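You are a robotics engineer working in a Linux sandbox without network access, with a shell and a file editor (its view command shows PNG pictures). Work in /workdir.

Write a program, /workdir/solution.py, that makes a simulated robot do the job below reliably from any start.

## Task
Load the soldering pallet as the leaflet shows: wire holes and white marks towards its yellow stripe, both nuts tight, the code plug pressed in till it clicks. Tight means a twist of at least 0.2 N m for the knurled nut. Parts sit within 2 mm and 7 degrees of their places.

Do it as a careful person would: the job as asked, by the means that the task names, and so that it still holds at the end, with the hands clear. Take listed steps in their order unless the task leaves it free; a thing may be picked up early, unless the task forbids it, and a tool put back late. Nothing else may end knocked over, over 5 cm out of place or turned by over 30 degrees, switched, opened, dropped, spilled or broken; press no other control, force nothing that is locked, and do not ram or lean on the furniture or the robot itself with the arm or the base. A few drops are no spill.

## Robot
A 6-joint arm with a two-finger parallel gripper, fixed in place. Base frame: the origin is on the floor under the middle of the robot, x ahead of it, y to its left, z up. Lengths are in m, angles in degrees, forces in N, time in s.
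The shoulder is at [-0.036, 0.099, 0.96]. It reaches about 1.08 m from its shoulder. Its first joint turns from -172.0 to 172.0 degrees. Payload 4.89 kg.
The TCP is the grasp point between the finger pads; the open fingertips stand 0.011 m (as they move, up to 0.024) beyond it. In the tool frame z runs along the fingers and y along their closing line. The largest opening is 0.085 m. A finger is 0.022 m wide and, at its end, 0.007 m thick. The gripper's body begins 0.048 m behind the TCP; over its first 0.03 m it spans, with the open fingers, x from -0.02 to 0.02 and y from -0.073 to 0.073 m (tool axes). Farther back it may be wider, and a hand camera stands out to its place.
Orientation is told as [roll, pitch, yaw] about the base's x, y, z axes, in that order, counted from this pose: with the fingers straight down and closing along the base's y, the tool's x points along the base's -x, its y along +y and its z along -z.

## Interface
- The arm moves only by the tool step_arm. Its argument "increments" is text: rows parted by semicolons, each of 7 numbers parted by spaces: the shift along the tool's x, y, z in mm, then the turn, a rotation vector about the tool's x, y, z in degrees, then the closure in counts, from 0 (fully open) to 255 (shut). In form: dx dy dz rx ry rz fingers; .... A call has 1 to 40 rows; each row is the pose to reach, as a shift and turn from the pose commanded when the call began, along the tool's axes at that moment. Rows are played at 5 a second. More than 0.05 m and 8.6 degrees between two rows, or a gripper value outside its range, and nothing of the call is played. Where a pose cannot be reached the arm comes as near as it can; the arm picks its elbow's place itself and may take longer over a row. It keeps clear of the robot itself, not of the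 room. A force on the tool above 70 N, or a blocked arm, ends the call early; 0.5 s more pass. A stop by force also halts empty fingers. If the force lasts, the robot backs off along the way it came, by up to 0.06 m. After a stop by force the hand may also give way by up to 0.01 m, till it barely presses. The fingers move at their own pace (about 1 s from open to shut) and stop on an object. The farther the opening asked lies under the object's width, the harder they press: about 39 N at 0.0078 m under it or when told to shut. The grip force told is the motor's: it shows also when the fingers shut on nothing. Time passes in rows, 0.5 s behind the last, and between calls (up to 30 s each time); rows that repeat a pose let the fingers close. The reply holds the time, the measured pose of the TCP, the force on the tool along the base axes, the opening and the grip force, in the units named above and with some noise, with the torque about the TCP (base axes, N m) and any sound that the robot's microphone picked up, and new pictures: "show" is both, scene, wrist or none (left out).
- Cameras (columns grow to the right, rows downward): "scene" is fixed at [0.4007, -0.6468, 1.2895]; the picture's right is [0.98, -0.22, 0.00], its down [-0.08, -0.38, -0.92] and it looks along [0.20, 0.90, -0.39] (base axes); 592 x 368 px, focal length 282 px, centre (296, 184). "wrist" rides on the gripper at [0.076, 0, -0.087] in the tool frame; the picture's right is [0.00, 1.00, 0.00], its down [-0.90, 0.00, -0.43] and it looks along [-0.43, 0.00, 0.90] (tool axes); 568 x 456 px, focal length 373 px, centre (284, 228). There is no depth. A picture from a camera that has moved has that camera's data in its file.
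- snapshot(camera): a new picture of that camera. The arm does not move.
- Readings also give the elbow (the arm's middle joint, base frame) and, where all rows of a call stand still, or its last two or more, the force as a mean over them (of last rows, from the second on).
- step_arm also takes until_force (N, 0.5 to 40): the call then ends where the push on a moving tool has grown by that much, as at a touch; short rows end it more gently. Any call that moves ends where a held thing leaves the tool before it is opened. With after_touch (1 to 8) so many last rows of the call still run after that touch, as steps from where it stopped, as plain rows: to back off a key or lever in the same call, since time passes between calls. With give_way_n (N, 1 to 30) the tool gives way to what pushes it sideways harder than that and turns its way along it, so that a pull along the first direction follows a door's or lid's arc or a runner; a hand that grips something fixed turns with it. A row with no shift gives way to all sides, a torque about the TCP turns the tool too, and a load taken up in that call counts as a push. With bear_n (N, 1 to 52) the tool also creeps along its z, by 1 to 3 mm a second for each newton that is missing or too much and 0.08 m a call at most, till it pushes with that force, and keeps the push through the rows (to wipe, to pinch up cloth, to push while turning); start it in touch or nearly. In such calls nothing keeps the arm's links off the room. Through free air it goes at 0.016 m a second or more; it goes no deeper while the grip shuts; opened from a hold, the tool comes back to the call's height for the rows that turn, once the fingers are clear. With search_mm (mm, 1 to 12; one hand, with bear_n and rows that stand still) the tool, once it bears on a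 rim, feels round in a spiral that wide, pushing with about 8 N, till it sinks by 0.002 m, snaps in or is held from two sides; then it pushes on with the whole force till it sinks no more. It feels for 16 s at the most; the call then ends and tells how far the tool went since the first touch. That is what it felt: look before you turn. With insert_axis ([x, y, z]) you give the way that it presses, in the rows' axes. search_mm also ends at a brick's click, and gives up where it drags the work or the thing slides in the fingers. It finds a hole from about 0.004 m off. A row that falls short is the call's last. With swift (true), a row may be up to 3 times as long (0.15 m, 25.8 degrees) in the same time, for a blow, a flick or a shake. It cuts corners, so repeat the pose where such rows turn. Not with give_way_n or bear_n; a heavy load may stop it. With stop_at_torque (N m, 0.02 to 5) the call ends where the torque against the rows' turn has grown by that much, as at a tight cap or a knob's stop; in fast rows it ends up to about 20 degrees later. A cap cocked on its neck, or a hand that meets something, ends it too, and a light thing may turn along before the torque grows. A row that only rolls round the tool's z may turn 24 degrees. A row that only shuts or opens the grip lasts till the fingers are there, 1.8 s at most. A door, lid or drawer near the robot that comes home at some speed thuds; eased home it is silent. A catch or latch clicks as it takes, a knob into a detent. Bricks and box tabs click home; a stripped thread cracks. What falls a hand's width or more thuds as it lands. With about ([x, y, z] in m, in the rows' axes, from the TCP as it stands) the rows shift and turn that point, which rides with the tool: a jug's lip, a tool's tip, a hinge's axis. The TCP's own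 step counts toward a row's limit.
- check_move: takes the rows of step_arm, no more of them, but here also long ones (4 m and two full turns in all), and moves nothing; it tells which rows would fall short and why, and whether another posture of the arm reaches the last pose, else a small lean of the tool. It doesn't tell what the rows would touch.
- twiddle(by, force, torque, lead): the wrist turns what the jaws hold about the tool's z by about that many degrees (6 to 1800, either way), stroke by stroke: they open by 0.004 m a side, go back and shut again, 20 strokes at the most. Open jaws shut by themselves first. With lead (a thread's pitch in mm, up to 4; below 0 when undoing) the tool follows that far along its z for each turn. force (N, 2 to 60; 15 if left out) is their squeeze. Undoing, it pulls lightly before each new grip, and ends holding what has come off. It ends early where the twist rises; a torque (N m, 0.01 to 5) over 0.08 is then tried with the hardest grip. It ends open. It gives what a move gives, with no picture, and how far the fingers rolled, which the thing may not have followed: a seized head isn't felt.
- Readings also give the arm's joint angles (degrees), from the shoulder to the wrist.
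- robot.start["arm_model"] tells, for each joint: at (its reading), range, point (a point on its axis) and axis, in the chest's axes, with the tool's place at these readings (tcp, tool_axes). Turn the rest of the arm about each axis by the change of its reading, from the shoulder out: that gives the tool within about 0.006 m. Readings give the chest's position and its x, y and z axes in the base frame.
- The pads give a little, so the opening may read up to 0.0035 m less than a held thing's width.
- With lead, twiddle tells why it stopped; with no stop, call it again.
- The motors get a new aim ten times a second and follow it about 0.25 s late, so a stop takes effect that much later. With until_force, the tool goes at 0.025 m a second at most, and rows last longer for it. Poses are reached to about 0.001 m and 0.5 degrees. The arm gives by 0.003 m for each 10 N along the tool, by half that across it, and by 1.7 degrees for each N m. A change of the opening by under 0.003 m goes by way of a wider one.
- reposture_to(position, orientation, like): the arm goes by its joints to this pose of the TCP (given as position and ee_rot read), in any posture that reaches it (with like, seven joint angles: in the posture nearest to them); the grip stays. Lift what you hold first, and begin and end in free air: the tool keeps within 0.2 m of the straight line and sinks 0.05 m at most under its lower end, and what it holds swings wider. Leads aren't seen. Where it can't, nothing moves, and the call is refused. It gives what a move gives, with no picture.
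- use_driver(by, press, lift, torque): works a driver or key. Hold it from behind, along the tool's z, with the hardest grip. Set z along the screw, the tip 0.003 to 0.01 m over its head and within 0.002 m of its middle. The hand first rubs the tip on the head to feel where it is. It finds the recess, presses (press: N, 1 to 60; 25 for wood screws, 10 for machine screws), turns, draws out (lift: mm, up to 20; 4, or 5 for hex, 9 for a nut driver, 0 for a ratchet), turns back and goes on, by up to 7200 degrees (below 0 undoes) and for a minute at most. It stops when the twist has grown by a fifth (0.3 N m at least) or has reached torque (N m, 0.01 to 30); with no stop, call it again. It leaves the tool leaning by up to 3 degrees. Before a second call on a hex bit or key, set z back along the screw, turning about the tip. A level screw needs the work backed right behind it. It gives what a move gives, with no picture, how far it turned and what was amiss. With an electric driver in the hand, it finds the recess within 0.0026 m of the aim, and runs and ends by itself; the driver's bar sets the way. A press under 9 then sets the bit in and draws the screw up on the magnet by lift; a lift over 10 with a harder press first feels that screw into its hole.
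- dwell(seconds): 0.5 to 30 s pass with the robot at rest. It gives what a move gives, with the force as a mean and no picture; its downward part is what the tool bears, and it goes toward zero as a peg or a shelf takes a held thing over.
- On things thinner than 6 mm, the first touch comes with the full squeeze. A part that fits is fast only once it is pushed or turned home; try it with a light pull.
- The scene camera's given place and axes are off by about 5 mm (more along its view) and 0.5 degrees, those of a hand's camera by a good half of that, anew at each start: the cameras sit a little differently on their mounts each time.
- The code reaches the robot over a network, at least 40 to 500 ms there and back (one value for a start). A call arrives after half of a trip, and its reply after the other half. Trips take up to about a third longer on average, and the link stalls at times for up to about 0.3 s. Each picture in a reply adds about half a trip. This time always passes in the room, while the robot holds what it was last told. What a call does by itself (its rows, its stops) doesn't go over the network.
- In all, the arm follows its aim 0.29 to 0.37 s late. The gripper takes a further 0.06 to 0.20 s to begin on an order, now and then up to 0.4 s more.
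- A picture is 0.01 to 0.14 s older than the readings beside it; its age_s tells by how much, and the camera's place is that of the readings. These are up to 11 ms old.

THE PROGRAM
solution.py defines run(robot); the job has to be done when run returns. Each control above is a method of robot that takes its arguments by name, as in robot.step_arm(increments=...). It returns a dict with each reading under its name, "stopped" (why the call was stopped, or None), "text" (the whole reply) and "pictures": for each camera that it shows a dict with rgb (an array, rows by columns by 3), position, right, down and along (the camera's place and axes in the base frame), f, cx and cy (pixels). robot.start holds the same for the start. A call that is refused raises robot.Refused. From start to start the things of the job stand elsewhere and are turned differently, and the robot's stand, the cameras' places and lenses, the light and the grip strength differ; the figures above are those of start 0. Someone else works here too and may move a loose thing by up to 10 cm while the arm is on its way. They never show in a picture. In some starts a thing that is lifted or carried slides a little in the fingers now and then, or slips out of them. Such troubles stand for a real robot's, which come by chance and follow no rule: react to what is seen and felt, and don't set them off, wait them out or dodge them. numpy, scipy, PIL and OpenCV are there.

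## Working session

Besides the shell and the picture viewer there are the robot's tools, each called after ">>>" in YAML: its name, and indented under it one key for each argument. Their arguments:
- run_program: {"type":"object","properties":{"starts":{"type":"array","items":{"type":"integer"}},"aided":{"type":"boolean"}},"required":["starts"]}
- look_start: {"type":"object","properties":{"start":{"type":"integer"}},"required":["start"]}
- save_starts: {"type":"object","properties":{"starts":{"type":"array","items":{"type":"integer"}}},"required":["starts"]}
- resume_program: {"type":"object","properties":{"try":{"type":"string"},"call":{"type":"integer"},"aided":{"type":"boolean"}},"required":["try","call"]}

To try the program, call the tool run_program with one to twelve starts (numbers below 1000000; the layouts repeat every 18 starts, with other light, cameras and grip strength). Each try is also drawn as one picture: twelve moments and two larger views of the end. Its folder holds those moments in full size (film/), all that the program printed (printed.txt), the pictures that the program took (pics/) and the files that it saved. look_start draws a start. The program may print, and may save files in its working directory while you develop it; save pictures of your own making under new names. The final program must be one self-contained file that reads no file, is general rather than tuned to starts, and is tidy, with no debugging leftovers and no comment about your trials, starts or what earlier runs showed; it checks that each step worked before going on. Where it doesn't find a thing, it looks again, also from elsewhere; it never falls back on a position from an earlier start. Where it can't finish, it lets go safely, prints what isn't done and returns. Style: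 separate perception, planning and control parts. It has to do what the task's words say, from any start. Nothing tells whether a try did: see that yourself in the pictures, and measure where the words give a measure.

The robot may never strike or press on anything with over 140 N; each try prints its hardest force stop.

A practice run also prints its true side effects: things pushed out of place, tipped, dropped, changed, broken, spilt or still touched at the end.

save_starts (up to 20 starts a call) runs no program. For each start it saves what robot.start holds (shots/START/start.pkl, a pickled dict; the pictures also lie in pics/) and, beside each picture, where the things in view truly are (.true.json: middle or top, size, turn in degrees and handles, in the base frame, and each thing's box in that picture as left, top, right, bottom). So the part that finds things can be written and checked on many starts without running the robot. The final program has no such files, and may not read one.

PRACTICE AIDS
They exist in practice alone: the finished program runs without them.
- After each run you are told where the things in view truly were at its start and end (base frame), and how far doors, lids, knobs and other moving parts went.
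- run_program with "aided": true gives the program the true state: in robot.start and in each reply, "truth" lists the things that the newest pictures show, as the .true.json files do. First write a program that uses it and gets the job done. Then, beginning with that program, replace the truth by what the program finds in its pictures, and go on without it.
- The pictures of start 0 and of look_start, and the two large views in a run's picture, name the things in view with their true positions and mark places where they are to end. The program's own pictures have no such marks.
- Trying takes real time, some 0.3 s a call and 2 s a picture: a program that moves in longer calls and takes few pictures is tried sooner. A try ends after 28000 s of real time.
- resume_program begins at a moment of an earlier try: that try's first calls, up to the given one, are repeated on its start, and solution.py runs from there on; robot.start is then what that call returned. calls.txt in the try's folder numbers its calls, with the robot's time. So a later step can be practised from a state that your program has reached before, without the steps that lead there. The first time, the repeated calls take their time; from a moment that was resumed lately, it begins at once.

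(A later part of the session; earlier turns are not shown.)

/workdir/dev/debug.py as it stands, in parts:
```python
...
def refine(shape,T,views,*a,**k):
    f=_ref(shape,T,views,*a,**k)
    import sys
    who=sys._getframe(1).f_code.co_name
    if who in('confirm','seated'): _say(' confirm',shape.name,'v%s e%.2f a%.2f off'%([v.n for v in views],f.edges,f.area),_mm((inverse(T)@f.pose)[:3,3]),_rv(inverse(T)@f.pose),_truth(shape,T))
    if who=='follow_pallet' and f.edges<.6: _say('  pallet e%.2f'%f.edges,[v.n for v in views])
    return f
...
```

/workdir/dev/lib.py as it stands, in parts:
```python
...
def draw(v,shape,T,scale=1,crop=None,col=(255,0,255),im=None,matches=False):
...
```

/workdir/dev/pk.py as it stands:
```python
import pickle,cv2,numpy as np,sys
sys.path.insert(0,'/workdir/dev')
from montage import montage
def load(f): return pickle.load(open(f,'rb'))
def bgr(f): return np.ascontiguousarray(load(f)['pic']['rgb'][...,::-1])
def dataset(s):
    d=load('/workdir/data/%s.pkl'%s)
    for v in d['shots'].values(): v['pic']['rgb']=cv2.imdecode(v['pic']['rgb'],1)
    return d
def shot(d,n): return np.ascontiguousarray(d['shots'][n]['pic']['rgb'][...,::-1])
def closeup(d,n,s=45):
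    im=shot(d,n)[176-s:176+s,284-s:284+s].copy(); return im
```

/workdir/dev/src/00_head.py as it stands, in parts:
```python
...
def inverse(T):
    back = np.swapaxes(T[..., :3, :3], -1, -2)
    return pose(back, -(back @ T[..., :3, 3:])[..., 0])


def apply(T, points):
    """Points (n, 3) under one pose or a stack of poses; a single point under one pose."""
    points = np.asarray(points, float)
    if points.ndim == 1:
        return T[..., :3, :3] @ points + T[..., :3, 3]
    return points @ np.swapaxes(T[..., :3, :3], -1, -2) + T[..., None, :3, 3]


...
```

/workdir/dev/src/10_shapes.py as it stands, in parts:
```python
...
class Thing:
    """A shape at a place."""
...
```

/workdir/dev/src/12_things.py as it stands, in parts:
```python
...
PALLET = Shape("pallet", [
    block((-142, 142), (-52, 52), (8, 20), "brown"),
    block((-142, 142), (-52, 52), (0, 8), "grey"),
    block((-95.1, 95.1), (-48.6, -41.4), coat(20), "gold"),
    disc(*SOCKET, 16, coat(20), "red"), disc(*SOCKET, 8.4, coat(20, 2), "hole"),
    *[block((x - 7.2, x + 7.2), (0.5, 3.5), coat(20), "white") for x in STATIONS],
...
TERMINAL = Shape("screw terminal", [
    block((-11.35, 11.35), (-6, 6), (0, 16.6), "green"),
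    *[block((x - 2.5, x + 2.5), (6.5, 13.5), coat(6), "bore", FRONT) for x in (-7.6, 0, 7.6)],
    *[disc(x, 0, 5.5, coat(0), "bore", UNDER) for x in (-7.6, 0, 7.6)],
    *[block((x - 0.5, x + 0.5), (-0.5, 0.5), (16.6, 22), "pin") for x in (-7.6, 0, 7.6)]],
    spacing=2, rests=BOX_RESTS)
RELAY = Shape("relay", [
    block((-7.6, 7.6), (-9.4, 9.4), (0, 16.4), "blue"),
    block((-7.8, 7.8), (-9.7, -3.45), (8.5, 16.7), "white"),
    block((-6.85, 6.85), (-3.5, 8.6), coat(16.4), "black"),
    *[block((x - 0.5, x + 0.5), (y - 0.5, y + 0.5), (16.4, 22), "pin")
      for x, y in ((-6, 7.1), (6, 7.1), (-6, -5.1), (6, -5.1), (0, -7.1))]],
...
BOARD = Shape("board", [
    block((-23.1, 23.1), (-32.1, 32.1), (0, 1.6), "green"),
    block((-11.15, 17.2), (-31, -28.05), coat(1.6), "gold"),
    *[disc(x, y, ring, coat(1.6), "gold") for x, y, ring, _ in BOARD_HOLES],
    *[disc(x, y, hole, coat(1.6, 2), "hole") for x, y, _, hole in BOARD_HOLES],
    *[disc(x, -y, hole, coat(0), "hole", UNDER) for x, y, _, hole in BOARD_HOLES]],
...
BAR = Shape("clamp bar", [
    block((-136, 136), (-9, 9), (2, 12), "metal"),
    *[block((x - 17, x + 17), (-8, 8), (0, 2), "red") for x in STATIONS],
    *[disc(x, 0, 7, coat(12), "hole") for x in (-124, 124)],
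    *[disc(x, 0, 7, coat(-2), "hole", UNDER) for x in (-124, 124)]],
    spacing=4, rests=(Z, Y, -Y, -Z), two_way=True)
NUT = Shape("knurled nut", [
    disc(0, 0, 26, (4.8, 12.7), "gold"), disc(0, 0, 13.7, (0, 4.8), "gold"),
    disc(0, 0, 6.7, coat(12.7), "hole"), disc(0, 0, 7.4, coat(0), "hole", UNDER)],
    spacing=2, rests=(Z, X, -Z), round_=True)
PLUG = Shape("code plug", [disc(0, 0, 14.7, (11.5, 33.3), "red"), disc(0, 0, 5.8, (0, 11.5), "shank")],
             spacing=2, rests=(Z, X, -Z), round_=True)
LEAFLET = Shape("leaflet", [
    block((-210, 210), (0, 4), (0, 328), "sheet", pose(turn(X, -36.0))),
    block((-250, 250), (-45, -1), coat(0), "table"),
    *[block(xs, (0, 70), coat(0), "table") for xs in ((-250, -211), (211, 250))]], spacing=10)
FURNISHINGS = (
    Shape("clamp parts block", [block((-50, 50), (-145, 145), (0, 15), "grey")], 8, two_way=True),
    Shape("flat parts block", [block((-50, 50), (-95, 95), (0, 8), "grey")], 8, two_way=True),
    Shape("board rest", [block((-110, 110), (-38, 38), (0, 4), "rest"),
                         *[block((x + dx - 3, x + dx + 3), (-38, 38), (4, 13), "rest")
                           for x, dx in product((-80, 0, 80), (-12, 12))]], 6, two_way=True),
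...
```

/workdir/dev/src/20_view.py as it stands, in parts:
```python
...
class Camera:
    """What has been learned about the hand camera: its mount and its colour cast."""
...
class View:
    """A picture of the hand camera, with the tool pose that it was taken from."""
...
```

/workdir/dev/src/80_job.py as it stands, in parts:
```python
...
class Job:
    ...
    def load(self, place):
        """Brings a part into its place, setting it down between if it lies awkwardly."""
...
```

```bash
cd /workdir && head -120 runs/011_start4/calls.txt | cut -c1-200; ls -la --time-style=full-iso runs/011_start4/pics | head -30; ls -la --time-style=full-iso runs/011_start4 runs/010_start30
```

```text
1 2.5 s step_arm
2 3.4 s step_arm
3 7.3 s step_arm
4 8.2 s step_arm
5 9.8 s step_arm
6 10.7 s step_arm
7 12.5 s step_arm
8 13.4 s step_arm
9 15.2 s step_arm
10 16.2 s step_arm
11 17.9 s step_arm
12 18.8 s step_arm
13 20.6 s step_arm
14 21.5 s step_arm
15 23.4 s step_arm
16 24.3 s step_arm
17 26.1 s step_arm
18 27.0 s step_arm
19 29.0 s step_arm
20 29.9 s step_arm
21 32.7 s step_arm
22 33.7 s step_arm
23 36.5 s step_arm
24 37.4 s step_arm
25 41.0 s step_arm
26 42.0 s step_arm
27 44.1 s step_arm
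28 45.0 s step_arm
29 78.2 s step_arm
30 79.1 s step_arm
31 82.8 s step_arm
32 83.7 s step_arm
33 87.8 s step_arm
34 88.7 s step_arm
35 93.9 s step_arm
36 94.8 s step_arm
37 95.8 s step_arm
38 96.7 s step_arm
39 97.6 s step_arm
40 102.3 s step_arm
41 103.2 s step_arm
42 104.2 s step_arm
43 105.1 s step_arm
44 106.6 s step_arm
45 108.7 s step_arm
46 110.2 s step_arm
47 112.3 s step_arm
48 113.2 s step_arm
49 116.2 s step_arm
50 117.1 s step_arm
51 118.2 s step_arm
52 119.2 s step_arm
53 120.1 s step_arm
54 122.0 s step_arm
55 130.8 s step_arm
56 131.7 s step_arm
57 132.8 s step_arm
58 134.7 s step_arm
59 136.6 s step_arm
60 137.5 s step_arm
61 141.3 s step_arm
62 142.3 s step_arm
63 148.9 s step_arm
64 150.0 s step_arm
65 152.0 s step_arm
66 152.9 s step_arm
67 156.9 s step_arm
68 157.8 s step_arm
69 161.4 s step_arm
70 162.3 s step_arm
71 170.9 s step_arm
72 171.8 s step_arm
73 172.8 s step_arm
74 173.7 s step_arm
75 174.6 s step_arm
76 179.3 s step_arm
77 180.2 s step_arm
78 181.1 s step_arm
79 182.0 s step_arm
80 183.3 s step_arm
81 185.4 s step_arm
82 186.9 s step_arm
83 187.8 s step_arm
84 189.6 s step_arm
85 190.5 s step_arm
86 192.1 s step_arm
87 193.0 s step_arm
88 194.4 s step_arm
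89 195.3 s step_arm
90 197.1 s step_arm
91 198.0 s step_arm
92 202.9 s step_arm
93 203.8 s step_arm
94 207.4 s step_arm
95 208.3 s step_arm
96 212.0 s step_arm
97 212.9 s step_arm
98 220.9 s step_arm
99 221.8 s step_arm
100 222.8 s step_arm
101 223.7 s step_arm
102 224.6 s step_arm
103 229.3 s step_arm
104 230.2 s step_arm
105 231.1 s step_arm
106 232.0 s step_arm
107 233.3 s step_arm
108 235.4 s step_arm
109 236.9 s step_arm
110 239.3 s step_arm
111 240.2 s step_arm
112 243.1 s step_arm
113 244.0 s step_arm
114 245.0 s step_arm
115 245.9 s step_arm
116 246.8 s step_arm
117 248.6 s step_arm
118 257.3 s step_arm
119 258.2 s step_arm
120 275.5 s step_arm
total 71136
drwxr-xr-x 2 agent agent  20480 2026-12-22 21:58:08.642399603 +0000 .
drwxr-xr-x 4 agent agent   4096 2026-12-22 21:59:11.831406880 +0000 ..
-rw-r--r-- 1 agent agent    198 1970-01-01 00:00:00.000000000 +0000 000_scene.json
-rw-r--r-- 1 agent agent 271039 1970-01-01 00:00:00.000000000 +0000 000_scene.png
-rw-r--r-- 1 agent agent    193 1970-01-01 00:00:00.000000000 +0000 000_wrist.json
-rw-r--r-- 1 agent agent 297562 1970-01-01 00:00:00.000000000 +0000 000_wrist.png
-rw-r--r-- 1 agent agent    193 1970-01-01 00:00:00.000000000 +0000 002_wrist.json
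-rw-r--r-- 1 agent agent 318112 1970-01-01 00:00:00.000000000 +0000 002_wrist.png
-rw-r--r-- 1 agent agent    196 1970-01-01 00:00:00.000000000 +0000 005_wrist.json
-rw-r--r-- 1 agent agent 311067 1970-01-01 00:00:00.000000000 +0000 005_wrist.png
-rw-r--r-- 1 agent agent    197 1970-01-01 00:00:00.000000000 +0000 007_wrist.json
-rw-r--r-- 1 agent agent 305704 1970-01-01 00:00:00.000000000 +0000 007_wrist.png
-rw-r--r-- 1 agent agent    198 1970-01-01 00:00:00.000000000 +0000 010_wrist.json
-rw-r--r-- 1 agent agent 319559 1970-01-01 00:00:00.000000000 +0000 010_wrist.png
-rw-r--r-- 1 agent agent    199 1970-01-01 00:00:00.000000000 +0000 012_wrist.json
-rw-r--r-- 1 agent agent 313184 1970-01-01 00:00:00.000000000 +0000 012_wrist.png
-rw-r--r-- 1 agent agent    197 1970-01-01 00:00:00.000000000 +0000 015_wrist.json
-rw-r--r-- 1 agent agent 299068 1970-01-01 00:00:00.000000000 +0000 015_wrist.png
-rw-r--r-- 1 agent agent    196 1970-01-01 00:00:00.000000000 +0000 017_wrist.json
-rw-r--r-- 1 agent agent 306142 1970-01-01 00:00:00.000000000 +0000 017_wrist.png
-rw-r--r-- 1 agent agent    197 1970-01-01 00:00:00.000000000 +0000 020_wrist.json
-rw-r--r-- 1 agent agent 310844 1970-01-01 00:00:00.000000000 +0000 020_wrist.png
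-rw-r--r-- 1 agent agent    196 1970-01-01 00:00:00.000000000 +0000 022_wrist.json
-rw-r--r-- 1 agent agent 303425 1970-01-01 00:00:00.000000000 +0000 022_wrist.png
-rw-r--r-- 1 agent agent    198 1970-01-01 00:00:00.000000000 +0000 025_wrist.json
-rw-r--r-- 1 agent agent 322134 1970-01-01 00:00:00.000000000 +0000 025_wrist.png
-rw-r--r-- 1 agent agent    198 1970-01-01 00:00:00.000000000 +0000 027_wrist.json
-rw-r--r-- 1 agent agent 322255 1970-01-01 00:00:00.000000000 +0000 027_wrist.png
-rw-r--r-- 1 agent agent    195 1970-01-01 00:00:00.000000000 +0000 030_wrist.json
runs/010_start30:
total 19732
drwxr-xr-x  4 agent agent     4096 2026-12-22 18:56:51.258945425 +0000 .
drwxr-xr-x 26 agent agent     4096 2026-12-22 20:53:42.615241152 +0000 ..
-rw-r--r--  1 agent agent     1039 1970-01-01 00:00:00.000000000 +0000 calls.txt
-rw-r--r--  1 agent agent 18878862 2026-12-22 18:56:41.446945011 +0000 data.pkl
drwxr-xr-x  2 agent agent     4096 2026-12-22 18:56:51.250945424 +0000 film
-rw-r--r--  1 agent agent  1274303 1970-01-01 00:00:00.000000000 +0000 film.png
drwxr-xr-x  2 agent agent     4096 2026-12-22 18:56:41.414442567 +0000 pics
-rw-r--r--  1 agent agent      190 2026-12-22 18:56:41.430945010 +0000 printed.txt
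-rw-r--r--  1 agent agent    20128 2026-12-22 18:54:12.446251476 +0000 solution.py

runs/011_start4:
total 74328
drwxr-xr-x  4 agent agent     4096 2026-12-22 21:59:11.831406880 +0000 .
drwxr-xr-x 26 agent agent     4096 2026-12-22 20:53:42.615241152 +0000 ..
-rw-r--r--  1 agent agent    17615 1970-01-01 00:00:00.000000000 +0000 calls.txt
drwxr-xr-x  2 agent agent     4096 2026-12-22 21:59:11.547406868 +0000 film
-rw-r--r--  1 agent agent  1350529 1970-01-01 00:00:00.000000000 +0000 film.png
drwxr-xr-x  2 agent agent    20480 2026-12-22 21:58:08.642399603 +0000 pics
-rw-r--r--  1 agent agent    26023 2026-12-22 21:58:12.071404359 +0000 printed.txt
-rw-r--r--  1 agent agent   105317 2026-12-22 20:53:42.619723180 +0000 solution.py
-rw-r--r--  1 agent agent 74564878 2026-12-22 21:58:12.063404359 +0000 views.pkl
```

```bash
cd /workdir && df -h . | tail -1; du -sh runs data shots; cat dev/lib.py | head -60; cat dev/sub.py; cat dev/t_adjust.py | head -60; python3 - <<'E'
import pickle
V=pickle.load(open('runs/011_start4/views.pkl','rb'))
for t in V[164]['truth']: print(t)
E
```

```text
/dev/vda        252G  2.8G   79G   4% /
960M	runs
367M	data
46M	shots
import sys,glob,time
sys.path.insert(0,'/workdir/dev')
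from pk import *
exec(''.join(open(f).read() for f in sorted(glob.glob('/workdir/dev/src/*.py'))),globals())
SETS=[18,19,20,21,22,23,24,25,26,27,28,29,30,31,14,33,34,17]
def views_of(d):
    cam=Camera(); cam.balance(d['shots']['over0']['pic']['rgb'])
    return cam,{n:View(v['pic'],v['tool'],v['gap'],cam) for n,v in d['shots'].items()}
def paintmap(v):
    out=np.zeros(v.rgb.shape,np.float32)
    for n,c in dict(green=(0,200,0),gold=(0,200,255),red=(0,0,255),brown=(40,70,120),blue=(255,60,0),black=(120,0,120),grey=(90,90,90),metal=(165,165,165)).items():
        out+=v.paint(n)[...,None]*np.array(c,np.float32)
    return (np.clip(out,0,255)*(0.4+0.6*v.clear[...,None])).astype(np.uint8)
def bgrv(v): return np.ascontiguousarray(np.clip(v.rgb[...,::-1],0,255).astype(np.uint8))
def draw(v,shape,T,scale=1,crop=None,col=(255,0,255),im=None,matches=False):
    if im is None:
        im=bgrv(v)
        if scale!=1: im=cv2.resize(im,None,fx=scale,fy=scale,interpolation=cv2.INTER_CUBIC)
    m=match_edges(shape,T,v,2)
    if m:
        px=v.project(apply(T,m.points))
        for p in px:
            q=((p+.5)*scale-.5)
            cv2.circle(im,(int(round(q[0]*8)),int(round(q[1]*8))),6,col,-1,cv2.LINE_AA,3)
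    if crop:
        c=np.round((v.project(apply(T,shape.middle))+.5)*scale).astype(int); s=int(crop*scale)
        im=cv2.copyMakeBorder(im,s,s,s,s,0); c=np.clip(c,0,np.array(im.shape[1::-1])-2*s); im=im[c[1]:c[1]+2*s,c[0]:c[0]+2*s]
    return im
def tr(d,name): return [t for t in d['truth'] if t['name']==name]
def yawof(T): return np.degrees(np.arctan2(T[1,0],T[0,0]))
def rectify(v,T,origin,ex,ey,w,h,res=0.2):
    """plane patch in part frame (mm)"""
    u,vv=np.meshgrid(np.arange(w/res+1)*res,np.arange(h/res+1)*res)
    P=(np.array(origin)+u[...,None]*np.array(ex)+vv[...,None]*np.array(ey))*MM
    px=v.project(apply(T,P.reshape(-1,3))).reshape(u.shape+(2,))
    return lookup(v.rgb,px),lookup(v.clear,px)
def grid(im,x0,y0,res,step=5,flip=False):
    im=np.ascontiguousarray(np.clip(im[...,::-1],0,255).astype(np.uint8))
    for x in np.arange(np.ceil(x0/step)*step,x0+im.shape[1]*res,step):
        c=int(round((x-x0)/res)); cv2.line(im,(c,0),(c,6),(0,255,255),1); cv2.putText(im,'%d'%x,(c-8,18),0,.35,(0,255,255))
    for y in np.arange(np.ceil(y0/step)*step,y0+im.shape[0]*res,step):
        c=int(round((y-y0)/res)); cv2.line(im,(0,c),(6,c),(0,255,255),1); cv2.putText(im,'%d'%y,(8,c+4),0,.35,(0,255,255))
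    return im
def sub(f,a,b):
    f='/workdir/dev/src/'+f if '/' not in f else f
    s=open(f).read(); assert s.count(a)==1,(f,a,s.count(a)); open(f,'w').write(s.replace(a,b))
from lib import *
import pickle
cal=pickle.load(open('/workdir/data/cal.pkl','rb'))
kind=sys.argv[1]; shape=dict(pallet=PALLET,terminal=TERMINAL,relay=RELAY,board=BOARD,nut=NUT,plug=PLUG,bar=BAR)[kind]
tn=dict(pallet='',terminal='screw terminal',relay='cube relay',board='relay board',nut='knurled nut',plug='code plug',bar='clamp bar')[kind]
cases=[]
fits=pickle.load(open('/workdir/data/fit_%s.pkl'%kind,'rb')) if kind!='pallet' else {}
for s in SETS:
    d=dataset(s); cam,V=views_of(d); cam.mount=cal[s][0]
    if kind=='pallet':
        T=pose(turn(Z,-90.),np.r_[np.round(cal[s][1][:2,3]/.005)*.005,TABLE]); vs=[V[n] for n in V if n.startswith('cal')]
        cases.append((T,vs)); continue
    for (ss,j),(T,names,ok) in fits.items():
        if ss!=s: continue
        c=np.array(d['shots'][names[0]]['target']); t=min(tr(d,tn),key=lambda t:np.linalg.norm(np.array(t['centre'])-c))
        if t['tilt'] not in (0,180): continue
        vs=[V[n] for n in names]
        R=turn(Z,float(t['yaw'])) if t['tilt']==0 else turn_onto(T[:3,2],-Z)@T[:3,:3]
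        z=t['foot_top_z'][0]; 
        if kind=='nut' and z>.7401 and z<.7549 and abs(z-.748)>1e-4: continue
        T=pose(R,c)@pose(position=-shape.middle); T[2,3]+=z-apply(T,shape.corners)[:,2].min()
        cases.append((refine(shape,T,vs,STANDING,reaches=(3,2)).pose,vs))
    for v in V.values():
        if not any(v in c[1] for c in cases): v.rgb=None
P=shape.prisms; H=np.zeros((len(P),6,6)); g=np.zeros((len(P),6)); cnt=np.zeros(len(P))
lo=[np.vstack([p.ring(p.low),p.ring(p.high)]).min(0) for p in P]; hi=[np.vstack([p.ring(p.low),p.ring(p.high)]).max(0) for p in P]
data=[[] for p in P]
for T,vs in cases:
    for v in vs:
        m=match_edges(shape,T,v,3.5)
        if not m: continue
        e,J=edge_errors(T,m); gl=J[:,:3]@T[:3,:3]*MM
        # owner: the prism that has the point on two of its planes
        own=np.argmax([((np.abs(p.planes[1]-m.points@p.planes[0].T)<1e-6).sum(1)>=2)&(p.depth(m.points)>-1e-6) for p in P],axis=0)
        for i in range(len(P)):
            k=own==i; u=(m.points[k]-lo[i])/np.maximum(hi[i]-lo[i],1e-9); thin=(hi[i]-lo[i])<2e-4; u[:,thin]=1
            data[i].append(np.c_[gl[k]*(1-u),gl[k]*u,e[k],m.weights[k]])
for i,p in enumerate(P):
    D=np.vstack(data[i]); x=np.zeros(6)
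    if len(D)<10: continue
    for sc in (2,1.5,1,.7,.7,.7):
        w=D[:,7]/(1+((D[:,6]-D[:,:6]@x)/sc)**2)**2; A=D[:,:6].T@(w[:,None]*D[:,:6]); x=np.linalg.solve(A+.3*np.eye(6),D[:,:6].T@(w*D[:,6]))
    l=lo[i]/MM+x[:3]; h=hi[i]/MM+x[3:]
    print('%-6s'%p.paint,' '.join('[%7.2f %7.2f]'%(a,b) for a,b in zip(l,h)),'mid',((l+h)/2)[:2].round(2),'size',(h-l).round(2),'w',np.diag(A).round())
# textures
ims=[]
if kind!='pallet':
  L,Hh=shape.low/MM-3,shape.high/MM+3; b=shape.solids[0]; bl=lo[0]/MM; bh=hi[0]/MM; res=0.1 if shape.radius<.1 else .2
  for n,o,ex,ey,w,h,x0,y0 in [(Z,(L[0],L[1],bh[2]),X,Y,Hh[0]-L[0],Hh[1]-L[1],L[0],L[1]),(-Y,(L[0],bl[1],L[2]),X,Z,Hh[0]-L[0],Hh[2]-L[2],L[0],L[2]),(X,(bh[0],L[1],L[2]),Y,Z,Hh[1]-L[1],Hh[2]-L[2],L[1],L[2]),(-Z,(L[0],L[1],bl[2]),X,Y,Hh[0]-L[0],Hh[1]-L[1],L[0],L[1])]:
    a=0;ww=1e-9
    for T,vs in cases:
        for v in vs:
            if unit(v.eye-T[:3,3])@(T[:3,:3]@n)>0.35:
                im,wt=rectify(v,T,o,ex,ey,w,h,res); a=a+im*wt[...,None]; ww=ww+wt[...,None]
    if np.ndim(a): ims.append(grid(a/ww*1.5,x0,y0,res,5 if res<.15 else 10))
  montage(ims,4 if res<.15 else 1,'/workdir/view/tex_%s.png'%kind)
{'name': 'screw terminal', 'centre': [0.604, 0.507, 0.765], 'size': [0.023, 0.012, 0.022], 'yaw': -90.0, 'tilt': 0, 'foot_top_z': [0.754, 0.776]}
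{'name': 'relay board', 'centre': [0.625, 0.364, 0.772], 'size': [0.046, 0.064, 0.002], 'yaw': -90.0, 'tilt': 0, 'foot_top_z': [0.771, 0.773]}
{'name': 'screw terminal', 'centre': [0.604, 0.435, 0.765], 'size': [0.023, 0.012, 0.022], 'yaw': -90.0, 'tilt': 0, 'foot_top_z': [0.754, 0.776]}
{'name': 'cube relay', 'centre': [0.64, 0.436, 0.765], 'size': [0.016, 0.019, 0.022], 'yaw': -90.0, 'tilt': 0, 'foot_top_z': [0.754, 0.776]}
{'name': 'relay board', 'centre': [0.625, 0.435, 0.772], 'size': [0.046, 0.064, 0.002], 'yaw': -90.0, 'tilt': 0, 'foot_top_z': [0.771, 0.773]}
{'name': 'cube relay', 'centre': [0.64, 0.507, 0.765], 'size': [0.016, 0.019, 0.022], 'yaw': -90.0, 'tilt': 0, 'foot_top_z': [0.754, 0.776]}
{'name': 'relay board', 'centre': [0.624, 0.507, 0.772], 'size': [0.046, 0.064, 0.002], 'yaw': -90.0, 'tilt': 0, 'foot_top_z': [0.771, 0.773]}
{'name': 'clamp bar', 'centre': [0.619, 0.436, 0.782], 'size': [0.272, 0.018, 0.012], 'yaw': 90.0, 'tilt': 2, 'foot_top_z': [0.771, 0.792]}
{'name': 'knurled nut', 'centre': [0.745, 0.183, 0.746], 'size': [0.026, 0.026, 0.013], 'yaw': 115.0, 'tilt': 0, 'foot_top_z': [0.74, 0.753]}
{'name': 'knurled nut', 'centre': [0.62, 0.559, 0.79], 'size': [0.026, 0.026, 0.013], 'yaw': -147.0, 'tilt': 0, 'foot_top_z': [0.783, 0.796]}
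{'name': 'code plug', 'centre': [0.467, 0.289, 0.757], 'size': [0.015, 0.015, 0.034], 'yaw': -156.0, 'tilt': 0, 'foot_top_z': [0.74, 0.774]}
{'name': 'soldering pallet', 'centre': [0.625, 0.435, 0.766], 'size': [0.284, 0.104, 0.052], 'yaw': -90.0, 'tilt': 0, 'foot_top_z': [0.74, 0.792]}
{'name': 'flat parts block', 'centre': [0.555, 0.657, 0.744], 'size': [0.1, 0.19, 0.008], 'yaw': -90.0, 'tilt': 0, 'foot_top_z': [0.74, 0.748]}
{'name': 'small board rest', 'centre': [0.512, 0.473, 0.746], 'size': [0.22, 0.076, 0.013], 'yaw': -88.0, 'tilt': 0, 'foot_top_z': [0.74, 0.753]}
{'name': 'leaflet', 'centre': [0.871, 0.439, 0.873], 'size': [0.42, 0.193, 0.265], 'yaw': -90.0, 'tilt': 0, 'foot_top_z': [0.74, 1.005]}
{'name': 'clamp parts block', 'centre': [0.575, 0.21, 0.747], 'size': [0.1, 0.29, 0.015], 'yaw': -90.0, 'tilt': 0, 'foot_top_z': [0.74, 0.755]}
```

```bash
cd /workdir
cat > dev/runs.py <<'E'
from lib import *
import pickle,os
SH={s.name:s for s in (PALLET,TERMINAL,RELAY,BOARD,BAR,NUT,PLUG,LEAFLET,*FURNISHINGS)}
TN={'clamp bar':'clamp bar','board':'relay board','knurled nut':'knurled nut','screw terminal':'screw terminal','relay':'cube relay','code plug':'code plug','pallet':'soldering pallet'}
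def rundir(r): return sorted(glob.glob('/workdir/runs/*_start%s'%r))[-1] if str(r).isdigit() else '/workdir/runs/'+r
def load(r):
    d=rundir(r); V=pickle.load(open(d+'/views.pkl','rb'))
    if isinstance(V,dict): 
        for v in V['views']: v['dir']=d
        return V['views']
    return V
def calls(r): return pickle.load(open(rundir(r)+'/views.pkl','rb'))['calls']
def mkview(v,cam=None):
    p=dict(v['pic'])
    p['rgb']=cv2.imdecode(p['rgb'],1) if 'rgb' in p else cv2.imread('%s/pics/%03d_wrist.png'%(v['dir'],v['call']))[...,::-1]
    w=View(p,v['tool'],v['gap'],cam or Camera(v['mount'].copy(),v['gains'],v['light'])); return w
def things(v): return [Thing(SH[n],T.copy()) for n,T in v['things']]
def truth(v,shape,c):
    ts=[t for t in (v['truth'] or []) if t['name']==TN[shape.name]]
    return min(ts,key=lambda t:np.linalg.norm(c-t['centre'])) if ts else None
def mm(v): return '(%s)'%' '.join('%5.1f'%(x*1000) for x in v)
def rv(T): return '[%s]'%' '.join('%5.1f'%x for x in Rotation.from_matrix(T[:3,:3]).as_rotvec(degrees=True))
def tile(ims,n,path):
    h=max(i.shape[0] for i in ims); w=max(i.shape[1] for i in ims)
    ims=[cv2.copyMakeBorder(i,0,h-i.shape[0],0,w-i.shape[1],0) for i in ims]; ims+=[ims[0]*0]*(-len(ims)%n)
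    cv2.imwrite(path,np.vstack([np.hstack(ims[i:i+n]) for i in range(0,len(ims),n)]))
E
cat > dev/t_hand.py <<'E'
from runs import *
V=load('011_start4'); ims=[]
for i,v in enumerate(V):
    if v['held'] and not V[i-1]['held']:
        sh=SH[v['held'][0]]; P=v['held'][1]
        for k in (i,i+1):
            if not V[k]['held']: continue
            w=mkview(V[k]); c=apply(w.tool@P,sh.middle); t=truth(V[k],sh,c)
            tr=(np.array(t['centre'])-c)@w.tool[:3,:3]
            f=refine(sh,w.tool@P,[w],(.0001,.0003,.004,.3,.3,.5),axes=w.tool[:3,:3]); d=inverse(w.tool)@f.pose
            g=refine(sh,w.tool@P,[w],(.0001,.0003,.004,.3,10,.5),axes=w.tool[:3,:3]); e=inverse(w.tool)@g.pose
            print(k,sh.name[-8:].ljust(8),'true',mm(tr),'z only',mm(apply(d,sh.middle)-apply(P,sh.middle)),'e%.2f a%.2f'%(f.edges,f.area),'z+pitch',mm(apply(e,sh.middle)-apply(P,sh.middle)),rv(e@inverse(P)),'e%.2f a%.2f'%(g.edges,g.area))
            if k==i and len(ims)<20: ims.append(draw(w,sh,w.tool@P,2,80))
tile(ims,5,'/workdir/view/hand.png')
E
cd dev && export OMP_NUM_THREADS=1 OPENBLAS_NUM_THREADS=1 && python3 t_hand.py
```

```text
18 terminal true (  0.2   0.1   0.1) z only ( -0.0   0.0   0.5) e0.81 a0.88 z+pitch ( -0.5   0.0   0.9) [  0.0   2.5   0.0] e0.90 a0.88
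19 terminal true (  0.5   0.1  -0.2) z only (  0.0  -0.1   0.5) e0.86 a0.88 z+pitch ( -0.5  -0.0   0.9) [ -0.0   2.6  -0.0] e0.89 a0.88
35 terminal true ( -0.6   0.1   0.3) z only ( -0.0  -0.0  -0.2) e0.80 a0.91 z+pitch ( -0.4  -0.0   0.2) [  0.0   2.3  -0.0] e0.85 a0.92
36 terminal true ( -0.5   0.1  -0.3) z only ( -0.0  -0.1  -0.3) e0.65 a0.56 z+pitch ( -0.5  -0.1   0.4) [ -0.0   2.8  -0.0] e0.80 a0.61
44 terminal true (  0.1  -0.3   2.6) z only (  0.0   0.0   3.0) e0.59 a0.91 z+pitch ( -0.5   0.0   3.5) [  0.0   2.4   0.0] e0.73 a0.92
45 terminal true (  0.4   0.0   3.1) z only (  0.0   0.0   2.8) e0.59 a0.62 z+pitch ( -0.6   0.0   3.8) [  0.0   3.3  -0.0] e0.77 a0.61
55 terminal true (  0.1  -0.3   0.5) z only ( -0.0  -0.0   0.7) e0.73 a0.93 z+pitch ( -0.4  -0.0   1.0) [ -0.0   2.2   0.0] e0.80 a0.94
56 terminal true (  0.6   0.2   0.0) z only (  0.0  -0.0   0.9) e0.82 a0.64 z+pitch ( -0.6  -0.1   1.2) [ -0.0   2.9  -0.0] e0.85 a0.66
64 relay    true ( -0.1  -0.1  -0.2) z only ( -0.0  -0.1  -1.1) e0.89 a0.50 z+pitch ( -0.1  -0.1  -1.0) [ -0.0   0.5  -0.1] e0.89 a0.50
65 relay    true (  0.3   0.1  -0.5) z only (  0.0  -0.1  -0.9) e0.88 a0.39 z+pitch ( -0.1  -0.1  -0.8) [ -0.0   0.5  -0.0] e0.88 a0.40
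73 relay    true (  0.5   0.5   0.6) z only (  0.0   0.2   0.8) e0.82 a0.53 z+pitch ( -0.1   0.2   0.9) [  0.0   0.6   0.0] e0.80 a0.55
74 relay    true ( -0.7   0.4   0.9) z only (  0.0   0.1   0.7) e0.92 a0.34 z+pitch ( -0.1   0.1   1.0) [  0.0   0.8   0.0] e0.86 a0.36
84 relay    true (  0.2   0.3   2.7) z only (  0.0   0.2   2.5) e0.82 a0.57 z+pitch ( -0.0   0.2   2.6) [  0.0   0.2   0.1] e0.87 a0.57
85 relay    true ( -0.4   0.2   3.2) z only (  0.0   0.1   2.5) e0.86 a0.37 z+pitch ( -0.0   0.1   2.6) [  0.0   0.3   0.0] e0.89 a0.37
95 relay    true ( -0.1  -0.5   0.5) z only ( -0.0   0.1  -0.2) e0.73 a0.56 z+pitch ( -0.3   0.1   0.6) [  0.0   1.8   0.1] e0.81 a0.57
96 relay    true (  0.2   0.0   0.4) z only ( -0.0   0.1  -0.2) e0.86 a0.43 z+pitch ( -0.3   0.1   0.4) [  0.0   1.6   0.1] e0.79 a0.44
106 relay    true ( -0.7  -0.1   0.5) z only (  0.0   0.1  -0.2) e0.78 a0.56 z+pitch ( -0.0   0.1  -0.2) [  0.0   0.1   0.0] e0.78 a0.56
107 relay    true ( -0.8   0.2   1.2) z only (  0.0   0.1  -0.1) e0.75 a0.34 z+pitch ( -0.0   0.1  -0.1) [  0.0   0.1   0.0] e0.75 a0.34
115 relay    true (  0.2   0.2   1.3) z only (  0.0   0.2   1.7) e0.77 a0.50 z+pitch ( -0.2   0.2   1.9) [  0.0   1.3   0.0] e0.75 a0.56
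116 relay    true (  0.2   0.4   1.5) z only (  0.0   0.2   1.4) e0.85 a0.50 z+pitch ( -0.2   0.2   1.6) [  0.0   0.8   0.0] e0.83 a0.52
124 board    true (  0.0   0.4  -0.2) z only (  0.0   0.1   0.3) e0.91 a0.84 z+pitch (  0.0   0.1   0.3) [ -0.2  -0.1   0.2] e0.91 a0.84
125 board    true (  0.1   0.3   0.2) z only (  0.0   0.1   0.3) e0.95 a0.84 z+pitch (  0.0   0.1   0.3) [ -0.2   0.0   0.2] e0.95 a0.84
133 board    true (  0.2  -0.3   0.4) z only (  0.1   0.1   0.7) e0.91 a0.83 z+pitch (  0.0   0.1   0.7) [ -0.0  -1.0  -0.5] e0.90 a0.83
134 board    true (  0.2  -0.4   0.7) z only (  0.1   0.1   0.7) e0.93 a0.82 z+pitch (  0.0   0.1   0.7) [  0.0  -0.9  -0.5] e0.94 a0.82
142 board    true ( -0.4   0.2  -0.3) z only (  0.0   0.1   0.0) e0.92 a0.80 z+pitch (  0.0   0.1   0.0) [  0.1  -0.2  -0.2] e0.92 a0.80
143 board    true (  0.5   0.1  -0.1) z only (  0.0   0.1  -0.0) e0.91 a0.81 z+pitch (  0.0   0.1   0.0) [  0.1  -0.1  -0.2] e0.91 a0.81
151 lamp bar true (  0.0  -0.4   0.4) z only ( -0.0   0.1  -1.0) e0.98 a0.27 z+pitch ( -0.0   0.1  -0.9) [  0.0   0.1  -0.0] e0.98 a0.26
152 lamp bar true ( -0.2  -0.5  -0.1) z only ( -0.0   0.1  -1.0) e1.00 a0.65 z+pitch ( -0.0   0.1  -1.0) [  0.0   0.1  -0.0] e1.00 a0.66
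160 rled nut true (  0.1  -0.4  -0.7) z only ( -0.0  -0.0   0.4) e0.85 a0.86 z+pitch ( -0.2   0.1   0.6) [  0.0   1.7  -0.0] e0.89 a0.89
161 rled nut true (  0.4  -0.3  -0.1) z only ( -0.0  -0.0   0.4) e0.87 a0.88 z+pitch ( -0.2   0.1   0.6) [  0.0   2.0  -0.0] e0.87 a0.91
173 rled nut true ( -0.1   0.1   0.9) z only ( -0.0   0.0   1.2) e0.75 a0.87 z+pitch ( -0.4   0.1   1.3) [  0.0   3.2  -0.0] e0.83 a0.90
174 rled nut true (  0.3   0.6   0.6) z only ( -0.0   0.0   1.2) e0.76 a0.90 z+pitch ( -0.4   0.1   1.3) [  0.0   3.3  -0.0] e0.73 a0.92
189 rled nut true ( -0.4   0.1   0.2) z only ( -0.0   0.0  -0.4) e0.60 a0.89 z+pitch ( -0.3   0.0   0.5) [  0.0   3.1  -0.0] e0.84 a0.96
190 rled nut true (  0.4   0.3  -0.4) z only ( -0.0   0.0   0.2) e0.67 a0.89 z+pitch ( -0.3   0.0   0.5) [ -0.0   2.3  -0.0] e0.72 a0.94
202 rled nut true (  0.4  -0.3  -0.0) z only (  0.0   0.1  -0.2) e0.79 a0.88 z+pitch ( -0.3   0.0   0.9) [  0.0   2.8   0.0] e0.83 a0.94
203 rled nut true (  0.4  -0.6  -0.3) z only ( -0.0   0.0   0.3) e0.61 a0.88 z+pitch ( -0.2   0.0   1.0) [  0.0   2.1  -0.0] e0.76 a0.93
```

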